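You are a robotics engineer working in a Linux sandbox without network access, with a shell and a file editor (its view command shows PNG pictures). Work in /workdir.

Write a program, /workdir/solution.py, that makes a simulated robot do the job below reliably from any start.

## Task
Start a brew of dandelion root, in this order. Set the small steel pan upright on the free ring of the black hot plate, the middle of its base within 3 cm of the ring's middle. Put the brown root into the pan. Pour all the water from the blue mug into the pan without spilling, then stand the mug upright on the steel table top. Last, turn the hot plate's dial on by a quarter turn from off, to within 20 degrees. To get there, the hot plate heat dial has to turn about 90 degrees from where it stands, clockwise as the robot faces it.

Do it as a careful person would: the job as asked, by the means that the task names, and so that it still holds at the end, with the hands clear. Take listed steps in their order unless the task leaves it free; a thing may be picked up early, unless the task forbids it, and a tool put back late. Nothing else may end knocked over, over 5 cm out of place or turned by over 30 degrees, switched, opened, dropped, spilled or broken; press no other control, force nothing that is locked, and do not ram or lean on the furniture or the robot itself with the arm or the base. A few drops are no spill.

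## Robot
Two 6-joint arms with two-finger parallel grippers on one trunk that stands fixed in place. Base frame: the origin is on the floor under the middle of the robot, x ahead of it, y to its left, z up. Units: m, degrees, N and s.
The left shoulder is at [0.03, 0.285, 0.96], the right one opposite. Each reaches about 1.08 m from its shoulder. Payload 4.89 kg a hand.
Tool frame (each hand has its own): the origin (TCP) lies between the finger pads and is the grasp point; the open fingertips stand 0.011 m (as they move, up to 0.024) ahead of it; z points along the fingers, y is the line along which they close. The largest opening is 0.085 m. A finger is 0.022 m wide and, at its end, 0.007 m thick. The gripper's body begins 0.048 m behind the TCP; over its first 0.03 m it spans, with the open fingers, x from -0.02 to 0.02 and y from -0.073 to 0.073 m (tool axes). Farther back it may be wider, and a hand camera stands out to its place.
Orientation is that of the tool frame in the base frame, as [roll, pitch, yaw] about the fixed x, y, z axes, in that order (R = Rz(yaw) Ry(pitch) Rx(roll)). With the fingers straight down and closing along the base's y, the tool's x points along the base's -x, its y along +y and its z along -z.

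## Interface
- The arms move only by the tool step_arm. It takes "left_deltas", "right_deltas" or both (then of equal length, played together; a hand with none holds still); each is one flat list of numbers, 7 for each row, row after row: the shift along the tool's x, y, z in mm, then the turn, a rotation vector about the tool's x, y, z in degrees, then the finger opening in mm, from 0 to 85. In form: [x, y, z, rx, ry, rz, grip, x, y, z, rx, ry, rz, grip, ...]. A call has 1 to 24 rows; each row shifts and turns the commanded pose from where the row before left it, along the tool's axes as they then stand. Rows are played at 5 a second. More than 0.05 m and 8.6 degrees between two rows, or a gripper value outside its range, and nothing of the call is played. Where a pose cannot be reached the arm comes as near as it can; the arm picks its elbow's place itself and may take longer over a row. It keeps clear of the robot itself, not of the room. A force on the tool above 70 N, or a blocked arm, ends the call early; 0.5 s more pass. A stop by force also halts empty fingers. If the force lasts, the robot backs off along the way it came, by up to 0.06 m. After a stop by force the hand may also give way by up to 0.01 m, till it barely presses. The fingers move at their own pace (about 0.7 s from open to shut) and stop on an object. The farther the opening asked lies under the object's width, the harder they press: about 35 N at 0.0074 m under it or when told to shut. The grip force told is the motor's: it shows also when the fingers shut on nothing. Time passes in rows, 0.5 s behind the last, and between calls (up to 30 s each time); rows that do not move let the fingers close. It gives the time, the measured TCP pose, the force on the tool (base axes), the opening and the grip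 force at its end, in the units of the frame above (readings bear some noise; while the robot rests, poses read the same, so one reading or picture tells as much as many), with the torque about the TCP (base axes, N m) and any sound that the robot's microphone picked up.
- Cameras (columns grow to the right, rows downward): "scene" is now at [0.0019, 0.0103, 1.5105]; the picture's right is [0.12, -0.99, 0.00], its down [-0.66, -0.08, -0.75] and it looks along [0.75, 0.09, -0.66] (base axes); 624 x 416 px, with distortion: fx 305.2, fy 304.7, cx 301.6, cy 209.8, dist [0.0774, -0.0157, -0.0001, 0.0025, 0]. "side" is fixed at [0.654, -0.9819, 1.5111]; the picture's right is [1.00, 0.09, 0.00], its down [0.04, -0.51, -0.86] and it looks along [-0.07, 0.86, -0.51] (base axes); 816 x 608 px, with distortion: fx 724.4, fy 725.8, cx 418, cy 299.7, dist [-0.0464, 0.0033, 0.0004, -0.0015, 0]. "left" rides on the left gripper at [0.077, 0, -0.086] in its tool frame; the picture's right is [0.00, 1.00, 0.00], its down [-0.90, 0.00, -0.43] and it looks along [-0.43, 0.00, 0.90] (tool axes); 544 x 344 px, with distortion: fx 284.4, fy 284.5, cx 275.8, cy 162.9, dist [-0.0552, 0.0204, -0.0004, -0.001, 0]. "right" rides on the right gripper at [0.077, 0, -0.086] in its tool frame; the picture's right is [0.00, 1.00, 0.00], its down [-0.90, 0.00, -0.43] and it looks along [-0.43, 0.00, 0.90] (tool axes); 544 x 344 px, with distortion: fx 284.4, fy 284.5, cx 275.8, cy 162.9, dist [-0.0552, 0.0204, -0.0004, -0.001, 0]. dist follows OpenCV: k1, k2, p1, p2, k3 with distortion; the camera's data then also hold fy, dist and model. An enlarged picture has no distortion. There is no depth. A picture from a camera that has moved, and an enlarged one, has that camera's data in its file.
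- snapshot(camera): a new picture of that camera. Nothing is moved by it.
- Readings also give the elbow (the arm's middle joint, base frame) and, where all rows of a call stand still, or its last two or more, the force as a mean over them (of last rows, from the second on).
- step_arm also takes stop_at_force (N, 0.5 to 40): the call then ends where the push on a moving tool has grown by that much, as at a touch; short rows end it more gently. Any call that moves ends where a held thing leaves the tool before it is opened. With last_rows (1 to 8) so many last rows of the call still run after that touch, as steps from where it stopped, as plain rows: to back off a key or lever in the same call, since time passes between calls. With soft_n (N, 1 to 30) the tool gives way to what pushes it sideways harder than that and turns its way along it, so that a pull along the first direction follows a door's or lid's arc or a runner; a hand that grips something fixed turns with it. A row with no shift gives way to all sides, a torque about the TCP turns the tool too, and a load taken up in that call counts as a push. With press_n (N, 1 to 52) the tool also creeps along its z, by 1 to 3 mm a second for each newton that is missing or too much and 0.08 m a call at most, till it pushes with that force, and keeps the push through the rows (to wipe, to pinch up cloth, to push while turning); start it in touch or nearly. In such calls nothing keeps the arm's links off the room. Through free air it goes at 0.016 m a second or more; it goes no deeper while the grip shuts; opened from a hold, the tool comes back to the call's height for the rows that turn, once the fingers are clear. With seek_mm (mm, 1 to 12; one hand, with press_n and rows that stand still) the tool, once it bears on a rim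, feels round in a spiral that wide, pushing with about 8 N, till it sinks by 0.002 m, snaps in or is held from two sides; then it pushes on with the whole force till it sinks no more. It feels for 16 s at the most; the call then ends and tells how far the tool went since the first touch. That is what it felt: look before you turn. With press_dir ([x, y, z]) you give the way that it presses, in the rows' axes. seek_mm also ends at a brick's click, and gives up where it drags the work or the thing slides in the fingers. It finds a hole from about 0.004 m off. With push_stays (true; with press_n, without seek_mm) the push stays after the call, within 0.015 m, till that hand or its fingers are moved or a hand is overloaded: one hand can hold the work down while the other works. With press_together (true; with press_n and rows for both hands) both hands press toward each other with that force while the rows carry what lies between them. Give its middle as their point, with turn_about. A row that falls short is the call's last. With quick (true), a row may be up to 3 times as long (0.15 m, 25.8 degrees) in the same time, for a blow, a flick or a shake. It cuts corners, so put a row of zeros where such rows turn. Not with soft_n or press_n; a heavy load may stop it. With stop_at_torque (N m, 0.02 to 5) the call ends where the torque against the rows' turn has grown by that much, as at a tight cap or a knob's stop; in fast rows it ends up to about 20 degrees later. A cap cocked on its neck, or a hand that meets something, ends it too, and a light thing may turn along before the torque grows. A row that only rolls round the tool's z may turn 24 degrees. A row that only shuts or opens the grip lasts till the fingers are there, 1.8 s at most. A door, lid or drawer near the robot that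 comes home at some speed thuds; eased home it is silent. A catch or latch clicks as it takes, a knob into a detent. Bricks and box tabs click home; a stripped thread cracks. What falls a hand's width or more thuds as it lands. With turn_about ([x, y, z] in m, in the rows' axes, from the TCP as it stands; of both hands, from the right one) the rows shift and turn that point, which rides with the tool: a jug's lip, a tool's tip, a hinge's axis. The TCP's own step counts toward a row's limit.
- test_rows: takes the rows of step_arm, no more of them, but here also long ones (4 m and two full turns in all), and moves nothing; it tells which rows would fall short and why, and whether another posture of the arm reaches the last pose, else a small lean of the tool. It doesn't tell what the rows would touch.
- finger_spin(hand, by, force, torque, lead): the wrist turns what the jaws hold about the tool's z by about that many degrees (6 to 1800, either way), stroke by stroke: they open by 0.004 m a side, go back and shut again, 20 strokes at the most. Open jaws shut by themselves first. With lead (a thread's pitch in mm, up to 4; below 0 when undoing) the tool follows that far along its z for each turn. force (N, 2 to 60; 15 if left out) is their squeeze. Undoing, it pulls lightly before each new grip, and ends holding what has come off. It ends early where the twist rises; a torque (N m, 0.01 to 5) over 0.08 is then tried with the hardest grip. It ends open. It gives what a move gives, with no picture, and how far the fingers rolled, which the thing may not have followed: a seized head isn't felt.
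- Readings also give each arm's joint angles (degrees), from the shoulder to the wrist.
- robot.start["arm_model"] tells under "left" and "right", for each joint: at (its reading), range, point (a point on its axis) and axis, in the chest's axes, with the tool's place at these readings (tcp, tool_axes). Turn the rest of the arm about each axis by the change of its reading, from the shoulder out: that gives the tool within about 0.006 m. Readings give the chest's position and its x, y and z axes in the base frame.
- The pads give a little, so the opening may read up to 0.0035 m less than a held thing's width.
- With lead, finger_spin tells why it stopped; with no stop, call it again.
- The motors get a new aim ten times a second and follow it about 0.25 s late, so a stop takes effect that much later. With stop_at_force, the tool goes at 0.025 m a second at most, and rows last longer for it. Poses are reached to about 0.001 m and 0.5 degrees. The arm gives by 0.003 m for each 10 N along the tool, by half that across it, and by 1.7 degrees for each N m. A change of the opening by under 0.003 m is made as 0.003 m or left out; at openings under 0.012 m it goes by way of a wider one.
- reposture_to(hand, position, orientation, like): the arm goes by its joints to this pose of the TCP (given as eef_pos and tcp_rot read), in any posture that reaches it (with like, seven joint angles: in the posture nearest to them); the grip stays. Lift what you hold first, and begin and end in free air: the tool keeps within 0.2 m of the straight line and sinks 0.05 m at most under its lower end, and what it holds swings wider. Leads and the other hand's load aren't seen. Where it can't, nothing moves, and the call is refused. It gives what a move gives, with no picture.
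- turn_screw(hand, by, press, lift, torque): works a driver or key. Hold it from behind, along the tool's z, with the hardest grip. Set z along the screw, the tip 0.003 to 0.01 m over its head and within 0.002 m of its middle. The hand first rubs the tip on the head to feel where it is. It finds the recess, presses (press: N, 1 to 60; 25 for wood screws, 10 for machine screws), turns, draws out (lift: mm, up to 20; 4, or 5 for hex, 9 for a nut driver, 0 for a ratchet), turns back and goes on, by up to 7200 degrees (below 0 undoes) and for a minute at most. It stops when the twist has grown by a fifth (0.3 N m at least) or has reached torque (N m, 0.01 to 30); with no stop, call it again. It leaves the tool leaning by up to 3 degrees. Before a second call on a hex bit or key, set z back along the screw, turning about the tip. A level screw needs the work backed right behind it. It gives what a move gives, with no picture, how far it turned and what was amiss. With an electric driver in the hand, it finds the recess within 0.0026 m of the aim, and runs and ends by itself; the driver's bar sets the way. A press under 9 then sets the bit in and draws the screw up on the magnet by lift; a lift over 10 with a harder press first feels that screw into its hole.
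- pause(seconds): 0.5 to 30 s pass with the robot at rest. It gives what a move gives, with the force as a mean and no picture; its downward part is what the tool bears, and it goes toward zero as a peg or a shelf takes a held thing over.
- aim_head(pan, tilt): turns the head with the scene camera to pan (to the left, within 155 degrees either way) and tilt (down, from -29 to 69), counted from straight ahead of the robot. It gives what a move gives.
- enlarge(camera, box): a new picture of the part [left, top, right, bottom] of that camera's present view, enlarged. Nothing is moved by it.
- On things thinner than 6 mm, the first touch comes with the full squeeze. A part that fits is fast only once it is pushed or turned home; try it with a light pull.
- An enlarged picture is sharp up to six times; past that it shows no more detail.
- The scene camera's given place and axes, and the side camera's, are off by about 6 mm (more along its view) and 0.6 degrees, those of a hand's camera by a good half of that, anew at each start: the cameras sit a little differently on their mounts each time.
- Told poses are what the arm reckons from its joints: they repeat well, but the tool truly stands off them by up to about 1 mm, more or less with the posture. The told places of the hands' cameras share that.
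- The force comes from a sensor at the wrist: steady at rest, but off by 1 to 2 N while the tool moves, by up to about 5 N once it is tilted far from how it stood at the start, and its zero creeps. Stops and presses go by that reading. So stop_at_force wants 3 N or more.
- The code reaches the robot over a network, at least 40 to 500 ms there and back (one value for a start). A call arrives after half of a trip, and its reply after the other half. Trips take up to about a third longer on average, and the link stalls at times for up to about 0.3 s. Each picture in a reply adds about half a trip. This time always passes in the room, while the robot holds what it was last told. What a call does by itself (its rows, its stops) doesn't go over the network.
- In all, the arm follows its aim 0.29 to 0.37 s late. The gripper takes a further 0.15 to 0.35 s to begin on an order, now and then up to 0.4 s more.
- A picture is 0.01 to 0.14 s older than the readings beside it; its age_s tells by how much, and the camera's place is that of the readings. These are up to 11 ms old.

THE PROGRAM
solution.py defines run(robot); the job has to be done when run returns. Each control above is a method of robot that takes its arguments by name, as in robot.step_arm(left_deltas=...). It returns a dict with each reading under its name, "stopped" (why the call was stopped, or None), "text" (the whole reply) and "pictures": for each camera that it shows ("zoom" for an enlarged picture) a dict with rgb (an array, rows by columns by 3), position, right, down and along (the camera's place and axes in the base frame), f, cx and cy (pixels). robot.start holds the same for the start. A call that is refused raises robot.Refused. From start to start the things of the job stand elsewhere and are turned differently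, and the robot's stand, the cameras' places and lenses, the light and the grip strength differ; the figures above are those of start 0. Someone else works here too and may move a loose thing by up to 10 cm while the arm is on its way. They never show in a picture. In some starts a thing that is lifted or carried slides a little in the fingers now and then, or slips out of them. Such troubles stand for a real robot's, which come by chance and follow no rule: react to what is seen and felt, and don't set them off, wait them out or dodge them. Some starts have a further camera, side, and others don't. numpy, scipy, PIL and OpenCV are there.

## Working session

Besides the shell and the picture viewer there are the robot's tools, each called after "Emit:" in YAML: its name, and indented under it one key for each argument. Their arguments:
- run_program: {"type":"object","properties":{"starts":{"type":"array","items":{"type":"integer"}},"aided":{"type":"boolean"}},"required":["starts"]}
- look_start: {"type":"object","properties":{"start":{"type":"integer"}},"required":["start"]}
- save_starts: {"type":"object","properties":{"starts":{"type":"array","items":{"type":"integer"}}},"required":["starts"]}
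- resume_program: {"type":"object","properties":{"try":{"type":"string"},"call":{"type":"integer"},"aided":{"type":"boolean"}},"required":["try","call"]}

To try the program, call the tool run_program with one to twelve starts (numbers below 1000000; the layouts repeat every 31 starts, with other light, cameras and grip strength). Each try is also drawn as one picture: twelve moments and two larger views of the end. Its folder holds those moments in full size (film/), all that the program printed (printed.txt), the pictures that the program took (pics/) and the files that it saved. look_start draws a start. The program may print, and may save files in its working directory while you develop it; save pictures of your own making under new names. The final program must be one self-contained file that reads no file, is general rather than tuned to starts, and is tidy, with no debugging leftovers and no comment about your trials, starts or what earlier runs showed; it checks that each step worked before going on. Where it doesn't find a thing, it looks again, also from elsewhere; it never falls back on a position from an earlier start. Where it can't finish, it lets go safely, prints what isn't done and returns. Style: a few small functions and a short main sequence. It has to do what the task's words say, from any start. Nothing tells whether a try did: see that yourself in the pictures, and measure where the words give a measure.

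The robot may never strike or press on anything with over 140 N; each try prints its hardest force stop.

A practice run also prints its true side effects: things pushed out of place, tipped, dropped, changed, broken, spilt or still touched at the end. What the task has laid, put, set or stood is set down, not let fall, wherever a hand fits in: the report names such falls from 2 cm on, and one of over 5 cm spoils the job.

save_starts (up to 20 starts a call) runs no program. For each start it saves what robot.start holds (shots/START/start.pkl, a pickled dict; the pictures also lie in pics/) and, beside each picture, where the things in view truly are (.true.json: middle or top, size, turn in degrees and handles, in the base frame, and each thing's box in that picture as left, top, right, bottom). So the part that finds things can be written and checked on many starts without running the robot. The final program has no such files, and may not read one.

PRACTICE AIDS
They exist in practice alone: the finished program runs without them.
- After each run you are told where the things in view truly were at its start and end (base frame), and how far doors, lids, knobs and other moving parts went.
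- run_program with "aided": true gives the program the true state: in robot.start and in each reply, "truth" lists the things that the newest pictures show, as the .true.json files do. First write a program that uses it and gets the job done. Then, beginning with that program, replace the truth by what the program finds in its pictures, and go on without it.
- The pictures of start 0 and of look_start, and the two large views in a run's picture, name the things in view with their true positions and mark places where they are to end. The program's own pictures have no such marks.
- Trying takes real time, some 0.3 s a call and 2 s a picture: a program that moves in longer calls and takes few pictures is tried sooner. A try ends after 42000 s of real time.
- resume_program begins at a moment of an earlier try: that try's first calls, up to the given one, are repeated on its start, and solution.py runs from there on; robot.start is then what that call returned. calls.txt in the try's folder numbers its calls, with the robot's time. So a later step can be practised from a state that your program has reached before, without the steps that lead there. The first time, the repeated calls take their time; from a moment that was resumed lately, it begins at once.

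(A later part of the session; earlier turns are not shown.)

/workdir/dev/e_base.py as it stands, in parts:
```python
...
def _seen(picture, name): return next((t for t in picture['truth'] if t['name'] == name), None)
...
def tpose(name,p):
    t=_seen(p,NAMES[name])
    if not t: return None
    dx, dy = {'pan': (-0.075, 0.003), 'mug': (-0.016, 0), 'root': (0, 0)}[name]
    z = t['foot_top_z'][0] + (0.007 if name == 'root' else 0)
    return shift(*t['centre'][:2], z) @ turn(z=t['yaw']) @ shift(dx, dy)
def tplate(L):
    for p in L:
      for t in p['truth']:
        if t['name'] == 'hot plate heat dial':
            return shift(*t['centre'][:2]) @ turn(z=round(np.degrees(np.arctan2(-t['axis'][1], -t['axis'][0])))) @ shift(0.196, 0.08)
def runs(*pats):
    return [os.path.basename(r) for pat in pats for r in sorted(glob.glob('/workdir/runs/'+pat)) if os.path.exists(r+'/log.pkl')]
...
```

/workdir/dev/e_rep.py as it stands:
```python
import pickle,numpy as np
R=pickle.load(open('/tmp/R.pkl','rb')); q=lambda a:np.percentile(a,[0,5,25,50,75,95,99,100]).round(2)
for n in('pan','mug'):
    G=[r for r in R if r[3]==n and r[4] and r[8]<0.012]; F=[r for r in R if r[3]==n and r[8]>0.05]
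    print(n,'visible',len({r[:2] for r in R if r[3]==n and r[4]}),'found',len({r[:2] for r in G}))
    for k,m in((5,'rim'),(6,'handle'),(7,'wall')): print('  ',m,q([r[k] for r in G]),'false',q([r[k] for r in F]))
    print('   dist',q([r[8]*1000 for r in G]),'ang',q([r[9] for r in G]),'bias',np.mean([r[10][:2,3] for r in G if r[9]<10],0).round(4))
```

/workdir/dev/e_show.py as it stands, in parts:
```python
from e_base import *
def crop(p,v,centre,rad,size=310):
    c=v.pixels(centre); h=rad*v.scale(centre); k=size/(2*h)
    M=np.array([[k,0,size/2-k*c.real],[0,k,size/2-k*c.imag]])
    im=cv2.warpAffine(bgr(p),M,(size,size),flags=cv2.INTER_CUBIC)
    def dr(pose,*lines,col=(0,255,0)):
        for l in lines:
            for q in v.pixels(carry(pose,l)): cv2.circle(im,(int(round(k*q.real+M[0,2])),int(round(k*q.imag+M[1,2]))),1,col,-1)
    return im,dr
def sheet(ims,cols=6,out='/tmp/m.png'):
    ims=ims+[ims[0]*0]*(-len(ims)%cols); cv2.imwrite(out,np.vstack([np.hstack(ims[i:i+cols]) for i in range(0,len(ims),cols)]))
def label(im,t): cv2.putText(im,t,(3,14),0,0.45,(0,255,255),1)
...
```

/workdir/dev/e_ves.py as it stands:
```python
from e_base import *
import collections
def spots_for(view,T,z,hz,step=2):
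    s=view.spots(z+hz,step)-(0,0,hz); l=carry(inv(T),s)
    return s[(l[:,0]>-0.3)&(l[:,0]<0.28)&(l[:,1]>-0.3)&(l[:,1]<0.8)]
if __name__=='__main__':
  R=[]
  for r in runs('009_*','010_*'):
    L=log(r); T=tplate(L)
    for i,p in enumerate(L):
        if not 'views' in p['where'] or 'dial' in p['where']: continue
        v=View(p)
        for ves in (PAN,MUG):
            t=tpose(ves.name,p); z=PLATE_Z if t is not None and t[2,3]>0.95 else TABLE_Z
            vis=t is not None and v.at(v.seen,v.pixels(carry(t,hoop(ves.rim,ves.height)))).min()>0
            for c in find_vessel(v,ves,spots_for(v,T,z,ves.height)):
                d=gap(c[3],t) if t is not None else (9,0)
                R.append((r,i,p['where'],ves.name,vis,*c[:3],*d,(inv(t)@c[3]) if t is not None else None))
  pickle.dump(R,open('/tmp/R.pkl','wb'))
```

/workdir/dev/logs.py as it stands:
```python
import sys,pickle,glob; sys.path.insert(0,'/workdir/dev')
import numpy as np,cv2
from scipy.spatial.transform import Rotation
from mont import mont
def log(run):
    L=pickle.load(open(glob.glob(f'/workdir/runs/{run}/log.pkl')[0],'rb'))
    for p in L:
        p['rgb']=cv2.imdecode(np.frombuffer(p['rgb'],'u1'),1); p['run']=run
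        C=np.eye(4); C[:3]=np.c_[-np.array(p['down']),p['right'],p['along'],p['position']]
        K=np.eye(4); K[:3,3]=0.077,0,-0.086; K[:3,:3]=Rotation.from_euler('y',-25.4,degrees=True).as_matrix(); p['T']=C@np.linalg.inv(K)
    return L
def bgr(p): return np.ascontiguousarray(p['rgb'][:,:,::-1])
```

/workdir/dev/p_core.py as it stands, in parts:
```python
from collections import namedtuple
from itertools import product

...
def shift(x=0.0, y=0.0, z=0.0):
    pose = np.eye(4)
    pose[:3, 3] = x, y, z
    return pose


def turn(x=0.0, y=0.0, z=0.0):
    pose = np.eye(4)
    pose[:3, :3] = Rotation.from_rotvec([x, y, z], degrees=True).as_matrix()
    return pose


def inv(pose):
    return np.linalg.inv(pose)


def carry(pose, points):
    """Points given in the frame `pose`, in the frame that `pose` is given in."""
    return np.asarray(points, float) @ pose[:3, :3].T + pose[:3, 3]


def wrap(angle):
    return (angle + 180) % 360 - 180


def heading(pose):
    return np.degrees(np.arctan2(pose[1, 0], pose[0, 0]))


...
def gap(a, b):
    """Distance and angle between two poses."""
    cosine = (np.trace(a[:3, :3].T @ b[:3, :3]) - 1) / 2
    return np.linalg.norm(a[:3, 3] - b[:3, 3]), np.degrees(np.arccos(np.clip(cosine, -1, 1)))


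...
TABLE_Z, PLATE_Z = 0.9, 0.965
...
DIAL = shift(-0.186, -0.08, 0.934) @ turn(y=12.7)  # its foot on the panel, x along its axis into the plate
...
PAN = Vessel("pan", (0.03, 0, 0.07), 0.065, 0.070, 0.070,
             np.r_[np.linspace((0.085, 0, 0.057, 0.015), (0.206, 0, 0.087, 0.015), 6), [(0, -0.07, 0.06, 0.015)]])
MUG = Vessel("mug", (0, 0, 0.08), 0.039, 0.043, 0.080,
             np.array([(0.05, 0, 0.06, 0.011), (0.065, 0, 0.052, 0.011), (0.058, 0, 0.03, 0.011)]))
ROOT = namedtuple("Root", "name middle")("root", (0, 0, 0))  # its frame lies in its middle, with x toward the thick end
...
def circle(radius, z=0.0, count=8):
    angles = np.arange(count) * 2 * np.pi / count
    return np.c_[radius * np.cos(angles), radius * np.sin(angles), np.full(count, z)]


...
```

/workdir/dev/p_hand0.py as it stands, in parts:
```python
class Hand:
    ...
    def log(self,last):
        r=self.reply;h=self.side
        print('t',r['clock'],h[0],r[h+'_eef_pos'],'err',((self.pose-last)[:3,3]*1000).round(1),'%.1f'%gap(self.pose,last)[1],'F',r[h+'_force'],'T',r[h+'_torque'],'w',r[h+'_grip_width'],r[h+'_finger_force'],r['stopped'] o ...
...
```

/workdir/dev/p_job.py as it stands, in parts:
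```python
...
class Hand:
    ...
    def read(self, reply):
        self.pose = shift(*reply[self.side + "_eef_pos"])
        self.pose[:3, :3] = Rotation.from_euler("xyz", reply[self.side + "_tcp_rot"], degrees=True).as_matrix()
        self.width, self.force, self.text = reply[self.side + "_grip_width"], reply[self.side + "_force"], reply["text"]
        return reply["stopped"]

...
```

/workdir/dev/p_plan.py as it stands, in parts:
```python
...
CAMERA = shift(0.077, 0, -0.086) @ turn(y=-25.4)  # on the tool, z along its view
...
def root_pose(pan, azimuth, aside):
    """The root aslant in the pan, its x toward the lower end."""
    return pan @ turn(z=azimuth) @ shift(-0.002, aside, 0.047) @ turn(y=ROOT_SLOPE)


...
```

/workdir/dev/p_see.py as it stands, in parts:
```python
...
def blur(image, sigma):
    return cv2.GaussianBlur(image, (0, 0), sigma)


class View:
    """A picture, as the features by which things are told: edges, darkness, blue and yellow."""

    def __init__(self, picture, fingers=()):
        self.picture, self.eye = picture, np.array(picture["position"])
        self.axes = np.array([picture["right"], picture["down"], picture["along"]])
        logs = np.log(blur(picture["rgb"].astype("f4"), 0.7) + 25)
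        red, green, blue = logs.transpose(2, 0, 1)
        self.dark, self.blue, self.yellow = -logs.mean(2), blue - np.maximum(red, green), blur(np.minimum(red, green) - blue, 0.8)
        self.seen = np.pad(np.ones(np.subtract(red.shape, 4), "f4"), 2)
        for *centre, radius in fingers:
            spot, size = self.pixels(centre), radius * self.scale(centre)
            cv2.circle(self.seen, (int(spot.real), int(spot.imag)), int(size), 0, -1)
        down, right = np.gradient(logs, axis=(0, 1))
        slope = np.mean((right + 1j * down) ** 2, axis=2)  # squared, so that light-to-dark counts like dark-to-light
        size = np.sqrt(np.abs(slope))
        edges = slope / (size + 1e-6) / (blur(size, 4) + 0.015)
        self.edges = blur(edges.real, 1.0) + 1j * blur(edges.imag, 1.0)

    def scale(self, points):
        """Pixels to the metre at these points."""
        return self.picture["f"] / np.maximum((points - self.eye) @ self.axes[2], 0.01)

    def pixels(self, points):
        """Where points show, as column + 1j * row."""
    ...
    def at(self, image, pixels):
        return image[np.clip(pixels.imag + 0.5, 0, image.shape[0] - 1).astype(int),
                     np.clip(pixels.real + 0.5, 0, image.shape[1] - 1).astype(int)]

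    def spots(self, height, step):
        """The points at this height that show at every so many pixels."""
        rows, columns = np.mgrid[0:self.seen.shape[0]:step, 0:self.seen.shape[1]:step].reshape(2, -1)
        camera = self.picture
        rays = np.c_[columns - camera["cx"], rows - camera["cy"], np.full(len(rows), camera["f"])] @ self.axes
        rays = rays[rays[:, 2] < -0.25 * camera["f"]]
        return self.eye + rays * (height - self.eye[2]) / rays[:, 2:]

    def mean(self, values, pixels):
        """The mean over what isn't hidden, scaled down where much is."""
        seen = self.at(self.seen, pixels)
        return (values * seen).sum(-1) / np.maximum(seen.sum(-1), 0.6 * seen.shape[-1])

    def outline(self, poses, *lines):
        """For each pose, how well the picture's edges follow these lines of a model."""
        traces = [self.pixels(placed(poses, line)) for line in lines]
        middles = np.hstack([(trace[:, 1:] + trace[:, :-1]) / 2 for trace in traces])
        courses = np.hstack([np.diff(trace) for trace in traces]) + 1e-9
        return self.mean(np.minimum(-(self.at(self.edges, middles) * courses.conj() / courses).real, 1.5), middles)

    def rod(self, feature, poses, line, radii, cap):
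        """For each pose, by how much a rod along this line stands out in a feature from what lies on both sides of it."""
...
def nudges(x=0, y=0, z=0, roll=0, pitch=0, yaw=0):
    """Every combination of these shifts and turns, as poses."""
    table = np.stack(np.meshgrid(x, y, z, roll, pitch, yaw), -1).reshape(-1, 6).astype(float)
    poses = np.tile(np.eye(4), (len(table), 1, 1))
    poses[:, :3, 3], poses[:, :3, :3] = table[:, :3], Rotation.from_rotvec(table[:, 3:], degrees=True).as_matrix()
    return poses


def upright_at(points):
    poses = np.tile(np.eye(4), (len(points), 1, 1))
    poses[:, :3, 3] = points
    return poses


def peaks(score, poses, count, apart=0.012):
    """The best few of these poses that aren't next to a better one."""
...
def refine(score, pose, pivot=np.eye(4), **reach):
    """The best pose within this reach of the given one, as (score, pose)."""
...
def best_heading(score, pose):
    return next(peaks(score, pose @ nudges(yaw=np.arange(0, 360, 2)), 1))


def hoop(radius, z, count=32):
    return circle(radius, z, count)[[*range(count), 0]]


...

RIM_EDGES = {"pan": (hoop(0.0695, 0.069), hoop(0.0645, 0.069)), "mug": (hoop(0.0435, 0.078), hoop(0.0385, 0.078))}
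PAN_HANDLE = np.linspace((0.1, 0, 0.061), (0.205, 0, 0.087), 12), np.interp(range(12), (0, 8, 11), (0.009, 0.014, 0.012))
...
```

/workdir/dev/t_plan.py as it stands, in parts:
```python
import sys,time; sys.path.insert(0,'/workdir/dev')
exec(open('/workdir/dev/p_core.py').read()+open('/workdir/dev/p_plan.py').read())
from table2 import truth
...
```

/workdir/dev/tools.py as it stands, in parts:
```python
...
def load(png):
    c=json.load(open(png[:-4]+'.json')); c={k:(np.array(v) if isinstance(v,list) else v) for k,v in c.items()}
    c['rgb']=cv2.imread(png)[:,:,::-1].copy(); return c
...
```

View /tmp/m.png

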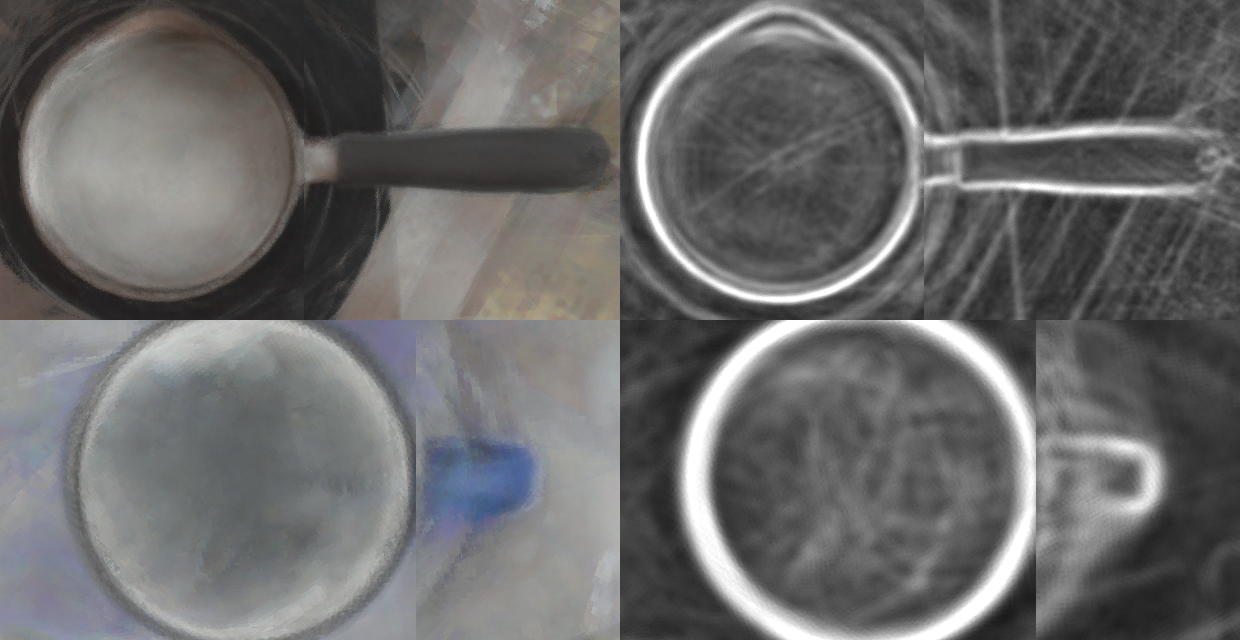

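```bash
cd /workdir/dev; python - <<'E'
s=open('p_see.py').read()
s=s[:s.index('RIM_EDGES =')]+'''def sides(line, half_widths):
    return [line + np.outer(half_widths, (0, sign, 0)) for sign in (1, -1)]


RIMS = {"pan": hoop(0.0695, 0.07), "mug": hoop(0.0425, 0.078)}
PAN_HANDLE = np.linspace((0.075, 0, 0.055), (0.2, 0, 0.086), 16), np.interp(range(16), (4, 12), (0.0105, 0.015))
MUG_HANDLE = carry(shift(0.05, 0, 0.045) @ turn(x=90), circle(0.022, count=16)[[4, 3, 2, 1, 0, 15]]), np.full(6, 0.0075)


def find_vessel(view, vessel, spots):
    """A vessel that stands on one of these spots, by its rim and handle, as (score, pose)."""
    def rim(poses):
        return view.outline(poses, RIMS[vessel.name])

    def handle(poses):
        if vessel is PAN:
            return view.outline(poses, *sides(*PAN_HANDLE)) + 0.4 * view.rod(view.dark, poses, *PAN_HANDLE, 0.35)
        return view.rod(view.blue, poses, *MUG_HANDLE, 0.25) + W * view.outline(poses, *sides(*MUG_HANDLE))

    found = []
    for pose in peaks(rim, upright_at(spots), 8):
        score, pose = refine(rim, pose, x=0.005, y=0.005)
        pose = best_heading(handle, pose)
        skin = np.r_[circle(MUG.wall, 0.04, 16), MUG_HANDLE[0]]
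        wall = np.sort(view.at(view.blue, view.pixels(carry(pose, skin))))[-5:].mean()-np.median(view.blue)
        found.append((score, handle(pose[None])[0], wall, pose))
    return found
W=0.4
'''
open('p_see.py','w').write(s)
s=open('e_rep.py').read()
s=s.replace("    print(n,'visible'","    B={}\n    for r in G: B[r[:2]]=max(B.get(r[:2],r),r,key=lambda r:r[5])\n    G=list(B.values()); print([(r[0][4:],r[1],'near' if 'spot' not in r[2] and 'plate' not in r[2] else 'wide',round(r[9]),round(r[6],2)) for r in G if r[9]>9])\n    print('   false',[(r[0][4:],r[1],*np.round(r[5:8],2).tolist()) for r in sorted(F,key=lambda r:-r[5]*(r[6] if n=='pan' else min(r[7],0.15)))[:6]])\n    print('   weak',[(r[0][4:],r[1],*np.round(r[5:8],2).tolist()) for r in sorted(G,key=lambda r:r[5]*(r[6] if n=='pan' else min(r[7],0.15)))[:6]])\n    print(n,'visible'")
open('e_rep.py','w').write(s)
E
python e_ves.py; python e_rep.py | sed 's/np.float..//g'
```

```text
[('start2', 1, 'wide', 12, (0.79)), ('start18', 15, 'wide', 35, (0.29)), ('start2', 3, 'near', 12, (0.77)), ('start25', 11, 'wide', 14, (0.34)), ('start27', 1, 'wide', 11, (0.61)), ('start27', 9, 'wide', 29, (0.25)), ('start9', 9, 'wide', 14, (0.24))]
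   false [('start3', 2, 0.59, 1.25, 0.05), ('start7', 21, 0.53, 1.1, 0.06), ('start9', 2, 0.56, 1.01, 0.06), ('start7', 17, 0.49, 1.1, 0.07), ('start7', 21, 0.48, 1.12, 0.06), ('start27', 2, 0.63, 0.8, -0.06)]
   weak [('start27', 9, 0.59, 0.25, 0.02), ('start18', 15, 0.58, 0.29, 0.06), ('start9', 9, 1.2, 0.24, 0.04), ('start28', 9, 1.14, 0.31, 0.04), ('start28', 8, 1.2, 0.3, 0.04), ('start3', 8, 1.07, 0.36, 0.02)]
pan visible 91 found 88
   rim [0.54 0.73 1.01 1.11 1.19 1.27 1.3  1.3 ] false [0.29 0.35 0.42 0.49 0.56 0.69 0.8  0.99]
   handle [0.24 0.32 0.76 0.96 1.2  1.59 1.75 1.76] false [-0.04  0.06  0.18  0.31  0.43  0.67  0.97  1.25]
   wall [-0.01  0.    0.02  0.03  0.04  0.09  0.1   0.1 ] false [-0.32 -0.08  0.    0.04  0.06  0.12  0.29  0.41]
   dist [0.15 0.89 3.08 4.53 6.08 8.04 9.58 9.8 ] ang [ 0.    0.    0.    1.    1.   12.   29.78 35.  ] bias [-0.0004 -0.0002]
[('start0', 3, 'near', 125, (0.18)), ('start1', 1, 'wide', 176, (0.17)), ('start1', 10, 'near', 164, (0.14)), ('start2', 2, 'wide', 34, (0.5)), ('start2', 9, 'wide', 12, (0.22)), ('start3', 9, 'wide', 51, (0.31)), ('start3', 17, 'near', 61, (0.13)), ('start3', 19, 'near', 61, (0.13)), ('start3', 21, 'near', 61, (0.15)), ('start7', 9, 'wide', 87, (0.19))]
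   false [('start25', 17, 0.69, 0.24, 0.27), ('start2', 9, 0.68, 0.24, 0.27), ('start27', 8, 0.67, 0.28, 0.28), ('start20', 8, 0.67, 0.4, 0.4), ('start3', 9, 0.66, 0.49, 0.37), ('start25', 10, 0.64, 0.68, 0.41)]
   weak [('start25', 11, 0.62, 0.78, 0.39), ('start20', 8, 0.63, 0.74, 0.38), ('start25', 10, 0.67, 0.49, 0.45), ('start2', 2, 0.71, 0.5, 0.37), ('start3', 9, 0.76, 1.09, 0.29), ('start3', 2, 0.98, 0.43, 0.25)]
mug visible 79 found 71
   rim [0.62 0.74 1.2  1.31 1.38 1.46 1.47 1.48] false [0.33 0.42 0.49 0.54 0.6  0.74 1.34 1.45]
   handle [0.13 0.16 0.4  0.73 1.03 1.35 1.39 1.4 ] false [-0.02  0.09  0.15  0.21  0.27  0.43  0.55  0.86]
   wall [0.2  0.27 0.32 0.34 0.38 0.42 0.46 0.47] false [-0.31 -0.03  0.02  0.04  0.07  0.15  0.37  0.47]
   dist [ 0.67  0.92  2.52  4.48  6.13  8.74 10.37 11.2 ] ang [  0.    0.    1.    2.    5.   74.  167.6 176. ] bias [0.0012 0.    ]
```

```bash
cd /workdir/dev; cat > e_show2.py <<'E'
from e_show import *
R=pickle.load(open('/tmp/R.pkl','rb')); ims=[]
for n,ves,rad in (('pan',PAN,0.16),('mug',MUG,0.095)):
    B={}
    for r in R:
        if r[3]==n and r[4]: B[r[:2]]=max(B.get(r[:2],r),r,key=lambda r:r[5]*(r[8]<0.03))
    G=sorted(B.values(),key=lambda r:r[5])[:5 if n=='mug' else 6]+[r for r in B.values() if r[9]>9 and 'spot' not in r[2] and 'plate' not in r[2]][:3]
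    for r in G:
        p=log(r[0])[r[1]]; v=View(p); t=tpose(n,p); P=t@r[10]
        im,dr=crop(p,v,carry(t,(0.07*(n=='pan'),0,0.06)),rad,230); H=(PAN_HANDLE if n=='pan' else MUG_HANDLE)[0]
        dr(P,RIMS[n],H); dr(t,H,col=(0,0,255)); label(im,'%s %d %.2f %.2f %.2f'%(r[0][9:],r[1],*r[5:8])); ims.append(im)
sheet(ims,8)
E
python e_show2.py
```

```text
(no output)
```

View /tmp/m.png

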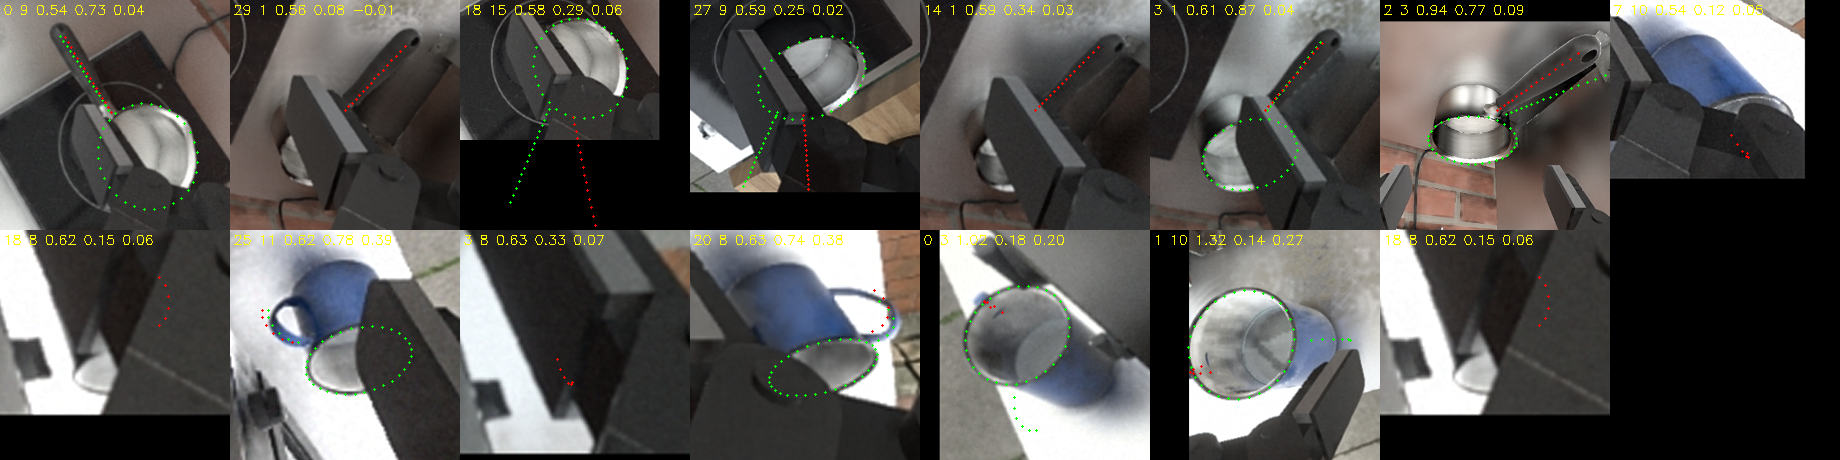

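```bash
cd /workdir/dev; python - <<'E'
s=open('p_see.py').read()
s=s[:s.index('def find_vessel')]+'''def find_vessel(view, vessel, spots, sure):
    """A vessel that stands on one of these spots, by its rim and handle. To be sure, the handle has to show well."""
    def rim(poses):
        return view.outline(poses, RIMS[vessel.name])

    def handle(poses):
        if vessel is PAN:
            return 0.6 * view.outline(poses, *sides(*PAN_HANDLE)) + 0.6 * view.rod(view.dark, poses, *PAN_HANDLE, 0.35)
        return 0.4 * view.outline(poses, *sides(*MUG_HANDLE)) + view.rod(view.blue, poses, *MUG_HANDLE, 0.25)

    fits = [refine(rim, pose, x=0.005, y=0.005) for pose in peaks(rim, upright_at(spots), 8)]
    for score, pose in sorted(fits, key=first, reverse=True):
        pose = best_heading(handle, pose)
        skin = view.at(view.blue, view.pixels(carry(pose, np.r_[circle(MUG.wall, 0.04, 16), MUG_HANDLE[0]])))
        is_blue = np.sort(skin)[-5:].mean() > np.median(view.blue) + 0.14
        NOTE(vessel.name, score, handle(pose[None])[0], np.sort(skin)[-5:].mean() - np.median(view.blue))
        if score > 0.85 and (is_blue or vessel is PAN) and (handle(pose[None])[0] > 0.3 or vessel is MUG and not sure):
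            return pose
    return None


def root_likeness(view, poses, bend=0.0):
    along = np.linspace(-0.063, 0.063, 15)
    line, radii = np.c_[along, bend * (along - 0.015) ** 2, 0 * along], 0.005 + 0.043 * along
    yellow = view.rod(view.yellow, poses, line[4:], radii[4:], 0.15)
    shape = view.outline(poses, *sides(line, radii)) + view.rod(view.dark, poses, line, radii, 0.5)
    return np.sqrt(np.maximum(yellow, 0) * np.maximum(shape, 0))


def find_root(view, poses):
    """The root near one of these poses: a tapered, slightly bent rod that is darker and yellower than its ground."""
    fits = [refine(partial(root_likeness, view, bend=bend), pose @ turn(z=flip), x=0.024, y=0.004, yaw=8)
            for pose in peaks(partial(root_likeness, view), poses, 3, 0.04) for bend in (-1.1, 0, 1.1) for flip in (0, 180)]
    return max(fits, key=first, default=(0, None))


def root_seeds(view, spots):
    yellower = view.at(view.yellow - blur(view.yellow, 8), view.pixels(spots))
    return (upright_at(spots[np.argsort(yellower)[-400:]])[:, None] @ nudges(yaw=np.arange(0, 360, 10))).reshape(-1, 4, 4)
def NOTE(*a): pass
'''
s=s.replace('''    def __init__(self, picture, fingers=()):''','''    def __init__(self, picture, opening=None):''')
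s=s.replace('''        for *centre, radius in fingers:
            spot, size = self.pixels(centre), radius * self.scale(centre)
            cv2.circle(self.seen, (int(spot.real), int(spot.imag)), int(size), 0, -1)
''','''        for sign in (1, -1) if opening is not None else ():
            self.hide_finger(sign, opening / 2)
''')
s=s.replace('''    def scale(self, points):''','''    def hide_finger(self, sign, aside):
        tool = np.eye(4)
        tool[:3] = np.c_[-self.axes[1], self.axes[0], self.axes[2], self.eye]
        tip = 0.026 - 7 * aside ** 2
        pad = [(x, aside + y, z) for x in (-0.012, 0.012) for y in (-0.001, 0.008) for z in (tip, tip - 0.04)]
        links = [(x, y, z) for x in (-0.014, 0.014) for y, z in (
            (aside, tip - 0.04), (aside + 0.024, tip - 0.034), (0.07, -0.06), (0.0, -0.062))]
        for corners in (pad, links):
            pixels = self.pixels(carry(tool @ inv(CAMERA), np.multiply(corners, (1, sign, 1))))
            cv2.fillConvexPoly(self.seen, cv2.convexHull(np.c_[pixels.real, pixels.imag].astype("i4")), 0)

    def scale(self, points):''')
open('p_see.py','w').write(s)
s=open('p_core.py').read().replace('from itertools','from functools import partial\nfrom itertools'); open('p_core.py','w').write(s)
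E
cat > e_mask.py <<'E'
from e_show import *
L=log('010_start9'); ims=[]
for i,o in((2,.085),(4,.032),(11,.035),(5,0.006)):
    p=L[i]; v=View(p,o); im=bgr(p); c,_=cv2.findContours(v.seen.astype('u1'),1,1); cv2.drawContours(im,c,-1,(0,255,0)); ims.append(im[130:,40:-40])
sheet(ims,4)
E
python e_mask.py
cat > e_root.py <<'E'
from e_ves import *
R=[]
for r in runs('009_*','010_*'):
    L=log(r); T=tplate(L); line=r[4:]
    for i,p in enumerate(L):
        if not 'views' in p['where'] or 'dial' in p['where']: continue
        v=View(p,0.085); t=tpose('root',p)
        s,P=find_root(v,root_seeds(v,spots_for(v,T,0.906,0)))
        on=t is not None and t[2,3]<0.92; vis=on and v.at(v.seen,v.pixels(carry(t,np.linspace((-.06,0,0),(.06,0,0),5)))).min()>0
        R.append((r,i,vis,s,gap(P,t) if t is not None and P is not None else (9,0),inv(t)@P if on and P is not None else None,on))
pickle.dump(R,open('/tmp/RR.pkl','wb'))
q=lambda a:np.percentile(a,[0,5,25,50,75,95,99,100]).round(2)
G=[r for r in R if r[2] and r[4][0]<0.03]; print('vis',sum(r[2] for r in R),'found',len(G),q([r[3] for r in G]),'ang',q([r[4][1] for r in G]))
print('x',q([r[5][0,3]*1000 for r in G]),'y',q([r[5][1,3]*1000 for r in G]))
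print('missed',[(r[0][4:],r[1],round(r[3],2)) for r in R if r[2] and (r[4][0]>=0.03 or r[4][1]>15)])
print('weak',[(r[0][4:],r[1],round(r[3],2)) for r in sorted(G,key=lambda r:r[3])[:5]])
print('false',[(r[0][4:],r[1],round(r[3],2),r[6]) for r in sorted([r for r in R if r[4][0]>0.06],key=lambda r:-r[3])[:12]])
E
time python e_root.py | sed 's/np.float..//g'
```

```text
vis 65 found 64 [0.79 0.95 1.06 1.16 1.24 1.33 1.37 1.37] ang [0.02 0.36 0.84 1.43 2.2  3.29 3.62 3.82]
x [-5.99 -5.42 -1.9   2.64  4.96  8.22 11.43 12.24] y [-5.69 -3.89  0.37  1.66  2.63  7.16 11.49 13.54]
missed [('start28', 2, (0.84))]
weak [('start0', 10, (0.79)), ('start3', 8, (0.92)), ('start14', 8, (0.93)), ('start20', 8, (0.95)), ('start27', 9, (0.96))]
false [('start14', 14, (1.32), np.False_), ('start27', 14, (1.31), np.False_), ('start3', 14, (1.22), np.False_), ('start25', 16, (1.21), np.False_), ('start2', 14, (1.21), np.False_), ('start2', 14, (1.19), np.False_), ('start18', 22, (1.18), np.False_), ('start0', 14, (1.16), np.False_), ('start0', 14, (1.15), np.False_), ('start7', 14, (1.11), np.False_), ('start1', 14, (1.09), np.False_), ('start28', 14, (1.06), np.False_)]
real	0m51.052s
user	0m51.088s
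sys	0m0.097s
```

View /tmp/m.png

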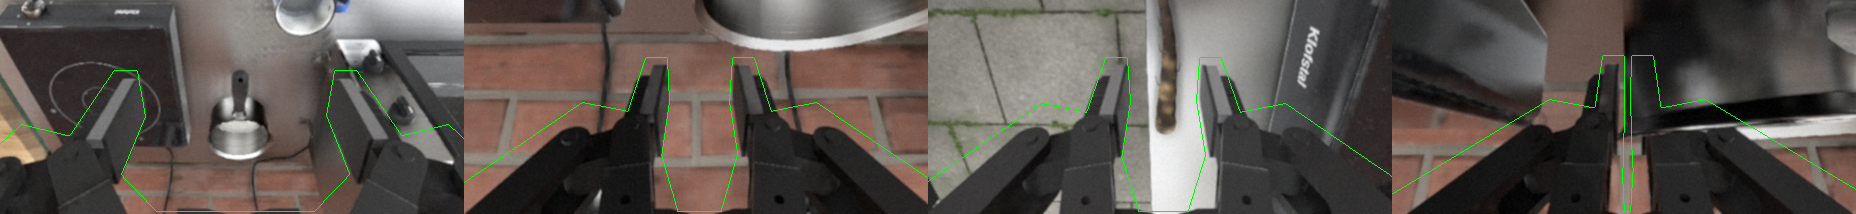

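```bash
cd /workdir/dev; python - <<'E' | sed 's/np.float..//g'
import pickle
R=pickle.load(open('/tmp/RR.pkl','rb'))
print([(r[0][4:],r[1],round(r[3],2),round(r[4][0],2)) for r in sorted([r for r in R if r[4][0]>0.03 and (r[6] or r[1]<12)],key=lambda r:-r[3])[:12]])
print([(r[0][4:],r[1],(r[5][:2,3]*1000).round().tolist()) for r in R if r[2] and r[4][0]<0.03 and r[4][0]>0.009])
E
python - <<'E'
s=open('/workdir/dev/p_see.py').read()
s=s.replace('def NOTE(*a): pass\n','''

def find_root_in_pan(view, pan):
    return find_root(view, np.array([root_pose(pan, *way) for way in product(range(0, 360, 6), np.arange(-0.03, 0.031, 0.003))]))


def silhouette(view, vessel, pose):
    """The lines of a vessel that show from the camera: its rim, its two flanks and the near side of its foot."""
    x, y, _ = carry(inv(pose), view.eye)
    radius = FLANK[vessel.name]
    angles = np.arctan2(y, x) + np.arccos(min(radius / np.hypot(x, y), 1)) * np.linspace(-1, 1, 13)
    foot = np.c_[radius * np.cos(angles), radius * np.sin(angles), np.full(13, 0.003)]
    return [RIMS[vessel.name], foot * (0.96, 0.96, 1)] + [np.linspace(end, end + (0, 0, vessel.height - 0.01), 9) for end in foot[[0, -1]]]
FLANK={'pan':0.065,'mug':0.040}

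def refit(view, thing, pose, pivot=np.eye(4), **reach):
    """A thing that is expected at this pose, as (score, pose)."""
    if thing is ROOT:
        return max((refine(partial(root_likeness, view, bend=bend), pose, pivot, **reach) for bend in (-1.1, 0, 1.1)), key=first)
    lines = silhouette(view, thing, pose)
    return refine(lambda poses: view.outline(poses, *lines), pose, pivot, **reach)


def find_dial(view, plate):
    """The dial's frame, and how far its bar has turned clockwise from upright: (score, frame, angle)."""
    face = carry(shift(-0.014) @ turn(y=90), hoop(0.0155, 0))
    bar = np.linspace((-0.023, 0, -0.014), (-0.023, 0, 0.014), 9), np.full(9, 0.0038)
    mark = np.linspace((-0.023, 0, 0.005), (-0.023, 0, 0.012), 4), np.full(4, 0.0012)

    def pointer(poses):
        return view.outline(poses, *sides(*bar)) + 0.5 * view.rod(-view.dark, poses, *mark, 0.3)

    def whole(poses):
        return view.outline(poses, face) + pointer(poses)

    shifts = np.arange(-0.012, 0.0121, 0.001)
    poses = plate @ DIAL @ nudges(y=shifts, z=shifts, roll=np.arange(0, 360, 8))
    score, pose = refine(whole, next(peaks(whole, poses, 1)), y=0.002, z=0.002, roll=8)
    moved = inv(plate @ DIAL) @ pose
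    return score, plate @ DIAL @ shift(*moved[:3, 3]), np.degrees(np.arctan2(moved[2, 1], moved[1, 1]))
def NOTE(*a): pass
''')
open('/workdir/dev/p_see.py','w').write(s)
E
cat > e_rest.py <<'E'
from e_show import *
ims=[]
for r in runs('009_*','010_*'):
    L=log(r); T=tplate(L); line=r[9:]
    for i,p in enumerate(L):
        w=p['where']
        if w.endswith('views<locate<add_root') or w.endswith('locate<move_vessel<set_pan'):
            pan=tpose('pan',p); t=tpose('root',p)
            if pan is None or np.linalg.norm(carry(pan,PAN.middle)-p['position'])>0.31: continue
            v=View(p,0.085); pan=refine(lambda P:v.outline(P,RIMS['pan']),pan,x=0.008,y=0.008)[1]
            s,P=find_root_in_pan(v,pan); inp=t is not None and t[2,3]>0.95
            line+=' | in %.2f %s'%(s,'(%.0f %.0f %.0f)'%(*(P-t)[:2,3]*1000,wrap(heading(P)-heading(t))) if inp else 'empty')
        if 'hover' in w:
            th=MUG if 'pour' in w else ROOT if 'root' in w else PAN
            prev=[q for q in L[:i] if 'views<locate' in q['where']][-1]; t0=tpose(th.name,prev); t=tpose(th.name,p)
            v=View(p,0.033); s,P=refit(v,th,t0,x=0.012,y=0.012)
            line+=' | %s %.2f %.0f%s'%(th.name,s,gap(P,t0)[0]*1000,' MOVED %.0f'%(gap(t,t0)[0]*1000) if t is not None and gap(t,t0)[0]>0.003 else '')
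        if 'dial' in w:
            s,F,a=find_dial(View(p,0.085),T); d=inv(T@DIAL)@F
            line+=' | D %.2f (%.1f %.1f) %.0f/%.0f'%(s,d[1,3]*1000,d[2,3]*1000,a,210-_seen(p,'hot plate heat dial')['now'])
    print(line)
E
sed -i 's/^from e_base import \*/from e_base import *\nfrom e_base import _seen/' e_show.py; sed -i '1a from e_base import _seen' e_rest.py; python e_rest.py
```

```text
[('start29', 10, (0.95), (0.46)), ('start28', 2, (0.84), (0.28)), ('start27', 8, (0.84), (0.34)), ('start25', 11, (0.76), (0.52)), ('start2', 1, (0.76), (0.41)), ('start25', 3, (0.76), (0.62)), ('start20', 1, (0.71), (0.51)), ('start1', 8, (0.69), (0.44)), ('start3', 8, (0.66), (0.49)), ('start7', 1, (0.51), (0.29)), ('start7', 3, (0.49), (0.37)), ('start0', 3, (0.46), (0.45))]
[('start1', 1, [12.0, 7.0]), ('start1', 2, [8.0, 5.0]), ('start1', 10, [10.0, -3.0]), ('start14', 1, [8.0, 10.0]), ('start14', 8, [6.0, 14.0]), ('start27', 9, [11.0, 3.0])]
0 | pan 0.85 5 | in 0.03 empty | root 1.26 4 | in 1.15 (-2 -3 0)
1 | pan 0.93 4 | in 0.00 empty | root 1.25 10 | in 1.16 (-11 7 -3) | mug 0.93 7 | D 1.98 (-2.6 -3.0) -1/0 | D 1.64 (-5.8 -4.9) 89/90
2 | pan 0.94 2 | in 0.03 empty | root 1.29 3 | in 1.20 (-1 0 0)
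3 | pan 0.62 2 | in 0.01 empty
0 | pan 0.87 4 | in 0.09 empty | root 1.24 4 | in 1.14 (-2 -4 -0) | mug 1.04 7 | D 2.41 (1.0 1.5) -4/0 | D 2.01 (-0.7 0.8) 88/90
14 | pan 0.51 6 | in 0.09 empty | root 1.14 7 | in 1.26 (12 -5 3) | mug 0.86 5 | D 1.90 (4.2 0.5) 1/0 | D 1.71 (2.8 2.5) -82/90
18 | pan 0.84 4 | pan 0.66 5 | in 0.02 empty | root 1.21 4 | in 0.02 empty | root 1.28 4 | in 1.10 (5 -12 -2)
2 | pan 1.00 2 | in 0.07 empty | root 1.33 3 | in 1.21 (-2 -2 0) | mug 1.09 1 | mug 1.01 2 | mug 1.11 2 | mug 1.08 2
20 | pan 0.98 2 | in 0.10 empty | root 0.93 7 | in 1.11 (-4 -3 6) | mug 0.93 3 | D 1.99 (-1.5 2.1) 4/0 | D 2.01 (-3.8 0.4) 92/91
25 | pan 0.09 14 MOVED 94 | pan 0.93 5 | in 0.13 empty | root 0.97 6 | in 1.23 (4 -10 -0) | mug 1.15 4 | D 2.32 (5.1 0.6) -2/0 | D 1.88 (4.1 -0.2) 91/90
27 | pan 0.54 14 | in 0.00 empty | in 0.00 empty | root 1.14 7 | in 1.30 (-6 6 3) | mug 1.03 7 | D 2.33 (-3.7 1.0) -1/0 | D 1.95 (-4.1 -2.1) 86/90
28 | pan 0.89 4 | in 0.12 empty | in 0.04 empty | root 1.09 4 | in 1.02 (-2 -6 7) | mug 1.02 13 | mug 1.05 13 | mug 1.03 13 | mug 1.02 13
29 | pan 0.13 16 MOVED 78 | pan 0.68 4 | in 0.07 empty | root 0.73 5 | in 1.04 (-10 8 3) | mug 1.14 3 | D 2.05 (-0.1 0.9) 2/0 | D 1.77 (-2.5 -2.1) 89/90
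3 | pan 0.65 16 | in 0.13 empty | root 1.33 7 | in 1.26 (-0 -5 -0) | mug 1.01 3 | mug 1.04 3 | mug 1.05 3 | mug 1.00 3
7 | pan 0.92 5 | in 0.04 empty | root 1.32 5 | in 0.97 (1 3 3) | mug 0.99 13 | mug 0.97 13 | mug 0.97 13 | mug 0.97 14
9 | pan 0.97 8 | in 0.10 empty | root 1.29 8 | in 1.04 (2 -8 6) | mug 1.03 11 | D 2.28 (-0.7 2.8) -2/0 | D 2.08 (-0.7 3.5) -81/91
```

```bash
cd /workdir/dev; cat > e_show3.py <<'E'
from e_show import *
from e_ves import spots_for
ims=[]
for r,i in [('010_start29',10),('010_start28',2),('010_start27',8),('010_start25',11),('010_start2',1),('010_start25',3),('010_start20',1),('009_start1',8)]:
    L=log(r); T=tplate(L); p=L[i]; v=View(p,0.085); s,P=find_root(v,root_seeds(v,spots_for(v,T,0.906,0)))
    im,dr=crop(p,v,P[:3,3],0.11,230); dr(P,np.linspace((-.06,0,0),(.06,0,0),5)); label(im,'%.2f at %.2f %.2f'%(s,*(inv(T)@P)[:2,3])); ims.append(im)
sheet(ims,8)
E
python e_show3.py
```

```text
(no output)
```

View /tmp/m.png

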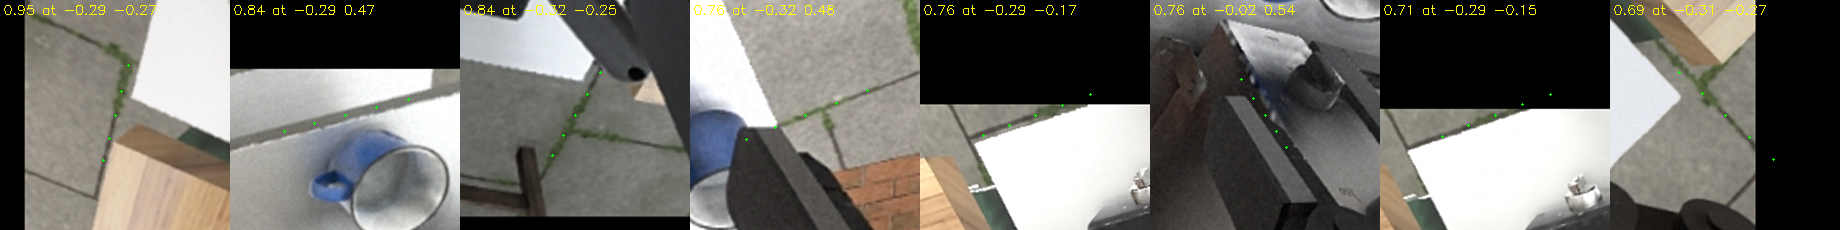

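```bash
cd /workdir/dev; python - <<'E'
s=open('p_see.py').read()
s=s.replace("""        self.dark, self.blue, self.yellow = -logs.mean(2), blue - np.maximum(red, green), blur(np.minimum(red, green) - blue, 0.8)
""","""        self.dark, self.blue = -logs.mean(2), blue - np.maximum(red, green)
        self.brown = np.minimum(blur(green - blue, 0.8), 3 * blur(red - green, 0.8))
""").replace('view.yellow','view.brown').replace('yellower','browner').replace('yellow = ','brown = ').replace('maximum(yellow','maximum(brown').replace('blue and yellow','blue and brown')
s=s.replace('''def root_seeds(''','''def footholds(view, plate, height):
    """The places on the table and on the hot plate above which something at this height would show."""
    found = []
    for level in (TABLE_Z, PLATE_Z):
        spots = view.spots(level + height, 2) - (0, 0, height)
        x, y, _ = carry(inv(plate), spots).T
        on_plate, in_oven = (abs(x + 0.0165) < 0.16) & (abs(y) < 0.14), (x > -0.125) & (y > 0.425)
        found.append(spots[(abs(x) < 0.288) & (y > -0.25) & (y < 0.9) & ~in_oven & (on_plate == (level == PLATE_Z))])
    return np.concatenate(found)


def root_seeds(''')
s=s.replace('''    mark = np.linspace((-0.023, 0, 0.005), (-0.023, 0, 0.012), 4), np.full(4, 0.0012)

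    def pointer(poses):
        return view.outline(poses, *sides(*bar)) + 0.5 * view.rod(-view.dark, poses, *mark, 0.3)

    def whole(poses):
        return view.outline(poses, face) + pointer(poses)
''','''
    def whole(poses):
        return view.outline(poses, face) + view.outline(poses, *sides(*bar))
''').replace("roll=np.arange(0, 360, 8)","roll=np.arange(-40, 140, 6)").replace("roll=8)","roll=6)")
open('p_see.py','w').write(s)
s=open('e_root.py').read().replace("spots_for(v,T,0.906,0)","footholds(v,T,0.006)+(0,0,0.006)").replace("if r[4][0]>0.06]","if r[4][0]>0.03 and (r[6] or r[1]<12)]")
open('e_root.py','w').write(s)
E
python e_root.py | sed 's/np.float..//g; s/np.True_//g; s/np.False_//g'
cat > e_held.py <<'E'
from e_show import *
from e_base import _seen
for r in runs('009_*','010_*'):
    L=log(r); T=tplate(L); line=r[9:]; k=0
    for i,p in enumerate(L):
        w=p['where']
        if w.startswith('picture<pinch') or w.startswith('picture<stand') or w=='picture<pour_water':
            th=MUG if 'pour' in w else PAN; v=View(p,0.008); t=_seen(p,{'pan':'milk pan','mug':'enamel mug'}[th.name])
            if not L[i-1]['where'].startswith('picture<pinch') and 'pinch' in w:
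                s,P=refit(v,th,tpose(th.name,p),x=0.006,y=0.006,z=0.006); hold=inv(P)@p['T']; line+=' | %s %.2f d%.0f (%.0f)'%(th.name,s,gap(P,tpose(th.name,p))[0]*1000,t.get('tilt',0))
            else:
                s,P=refit(v,th,p['T']@inv(hold),hold@shift(z=0.005),roll=14,pitch=14,yaw=6)
                line+='  %.2f %.0f/%s'%(s,np.degrees(np.arccos(P[2,2])),t and round(t.get('tilt',0)))
    print(line)
E
python e_held.py; python e_rest.py | grep -o "D [^|]*" | tr '\n' ' '
```

```text
vis 65 found 65 [0.79 0.98 1.08 1.21 1.34 1.43 1.47 1.49] ang [0.   0.34 1.   1.52 2.34 3.3  3.63 3.82]
x [-6.21 -5.52 -2.98  0.18  4.85  7.85 11.36 13.47] y [-5.6  -3.89  0.04  1.6   2.69  6.89 11.43 13.54]
missed []
weak [('start0', 10, (0.79)), ('start28', 2, (0.81)), ('start20', 8, (0.96)), ('start29', 2, (0.97)), ('start0', 9, (0.98))]
false [('start3', 8, (0.97), ), ('start20', 1, (0.82), ), ('start27', 1, (0.76), ), ('start2', 1, (0.75), ), ('start1', 8, (0.7), ), ('start9', 1, (0.69), ), ('start0', 1, (0.65), ), ('start0', 8, (0.64), ), ('start7', 1, (0.64), ), ('start29', 10, (0.62), ), ('start2', 8, (0.6), ), ('start27', 3, (0.57), )]
0 | pan 0.67 d3 (0)  0.76 3/1  0.53 1/1
1 | pan 0.59 d5 (0)  0.65 3/1  0.62 2/1 | mug 1.10 d6 (1)  0.96 3/2  0.96 117/113  1.03 3/2
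2 | pan 0.73 d3 (0)  0.74 3/3  0.53 8/4
3 | pan 0.45 d4 (0)  0.47 1/1  0.34 5/1
0 | pan 0.69 d4 (0)  0.69 3/2  0.56 2/2 | mug 0.96 d5 (2)  1.00 3/3  0.92 107/112  0.90 7/3
14 | pan 0.54 d6 (0)  0.80 2/2  0.69 2/3 | mug 0.82 d8 (1)  0.93 5/3  0.89 106/108  0.76 4/4
18 | pan 0.42 d6 (1)  0.76 12/15  0.63 12/15 | pan 0.56 d5 (1)  0.45 2/1  0.40 3/2
2 | pan 0.63 d3 (0)  0.62 5/3  0.55 4/2
20 | pan 1.18 d8 (1)  1.10 8/2  1.00 9/2 | mug 0.98 d6 (2)  0.99 5/1  0.89 110/113  0.88 5/2
25 | pan 0.73 d7 (0)  0.54 9/9  0.50 10/10 | mug 0.85 d5 (3)  1.00 5/4  0.86 108/109  0.71 17/17
27 | pan 0.66 d7 (0)  0.75 8/1  0.79 3/1 | mug 0.94 d8 (1)  1.11 2/2  0.98 111/112  1.03 6/9
28 | pan 0.46 d8 (0)  0.77 1/3  0.57 2/4
29 | pan 0.69 d6 (0)  0.73 4/3  0.65 3/2 | mug 0.94 d6 (2)  0.95 4/2  0.80 102/105  0.85 12/11
3 | pan 0.46 d9 (0)  0.58 3/0  0.52 3/1
7 | pan 0.63 d1 (0)  0.63 9/9  0.34 7/8
9 | pan 0.77 d5 (1)  0.90 4/1  0.66 4/1 | mug 0.80 d8 (1)  0.98 2/2  0.98 114/113  0.92 7/2
D 1.57 (-2.7 -3.1) -7/0  D 1.28 (-3.3 -4.3) 86/90 D 1.96 (1.3 1.5) -1/0  D 1.70 (0.5 1.2) 90/90 D 1.55 (4.6 1.3) -2/0  D 1.31 (2.7 3.0) 104/90 D 1.54 (-1.0 2.2) -5/0  D 1.71 (-1.9 1.4) 87/91 D 94  D 1.82 (5.1 0.5) -1/0  D 1.70 (5.5 0.9) 84/90 D 1.87 (-3.6 1.3) 1/0  D 1.70 (-1.1 -1.0) 89/90 D 78  D 1.61 (0.5 0.5) 1/0  D 1.53 (0.8 -1.5) 84/90 D 1.81 (-0.7 2.9) -2/0  D 1.90 (-0.8 3.0) 91/91 
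```

```bash
cd /workdir/dev; sed -i "s/for r,i in .*/for r,i in [x[:2] for x in sorted([r for r in pickle.load(open('\/tmp\/RR.pkl','rb')) if r[4][0]>0.03 and (r[6] or r[1]<12)],key=lambda r:-r[3])[:6]]+[('009_start0',10),('010_start28',2)]:/; s/spots_for(v,T,0.906,0)/footholds(v,T,0.006)+(0,0,0.006)/" e_show3.py; python e_show3.py
```

```text
(no output)
```

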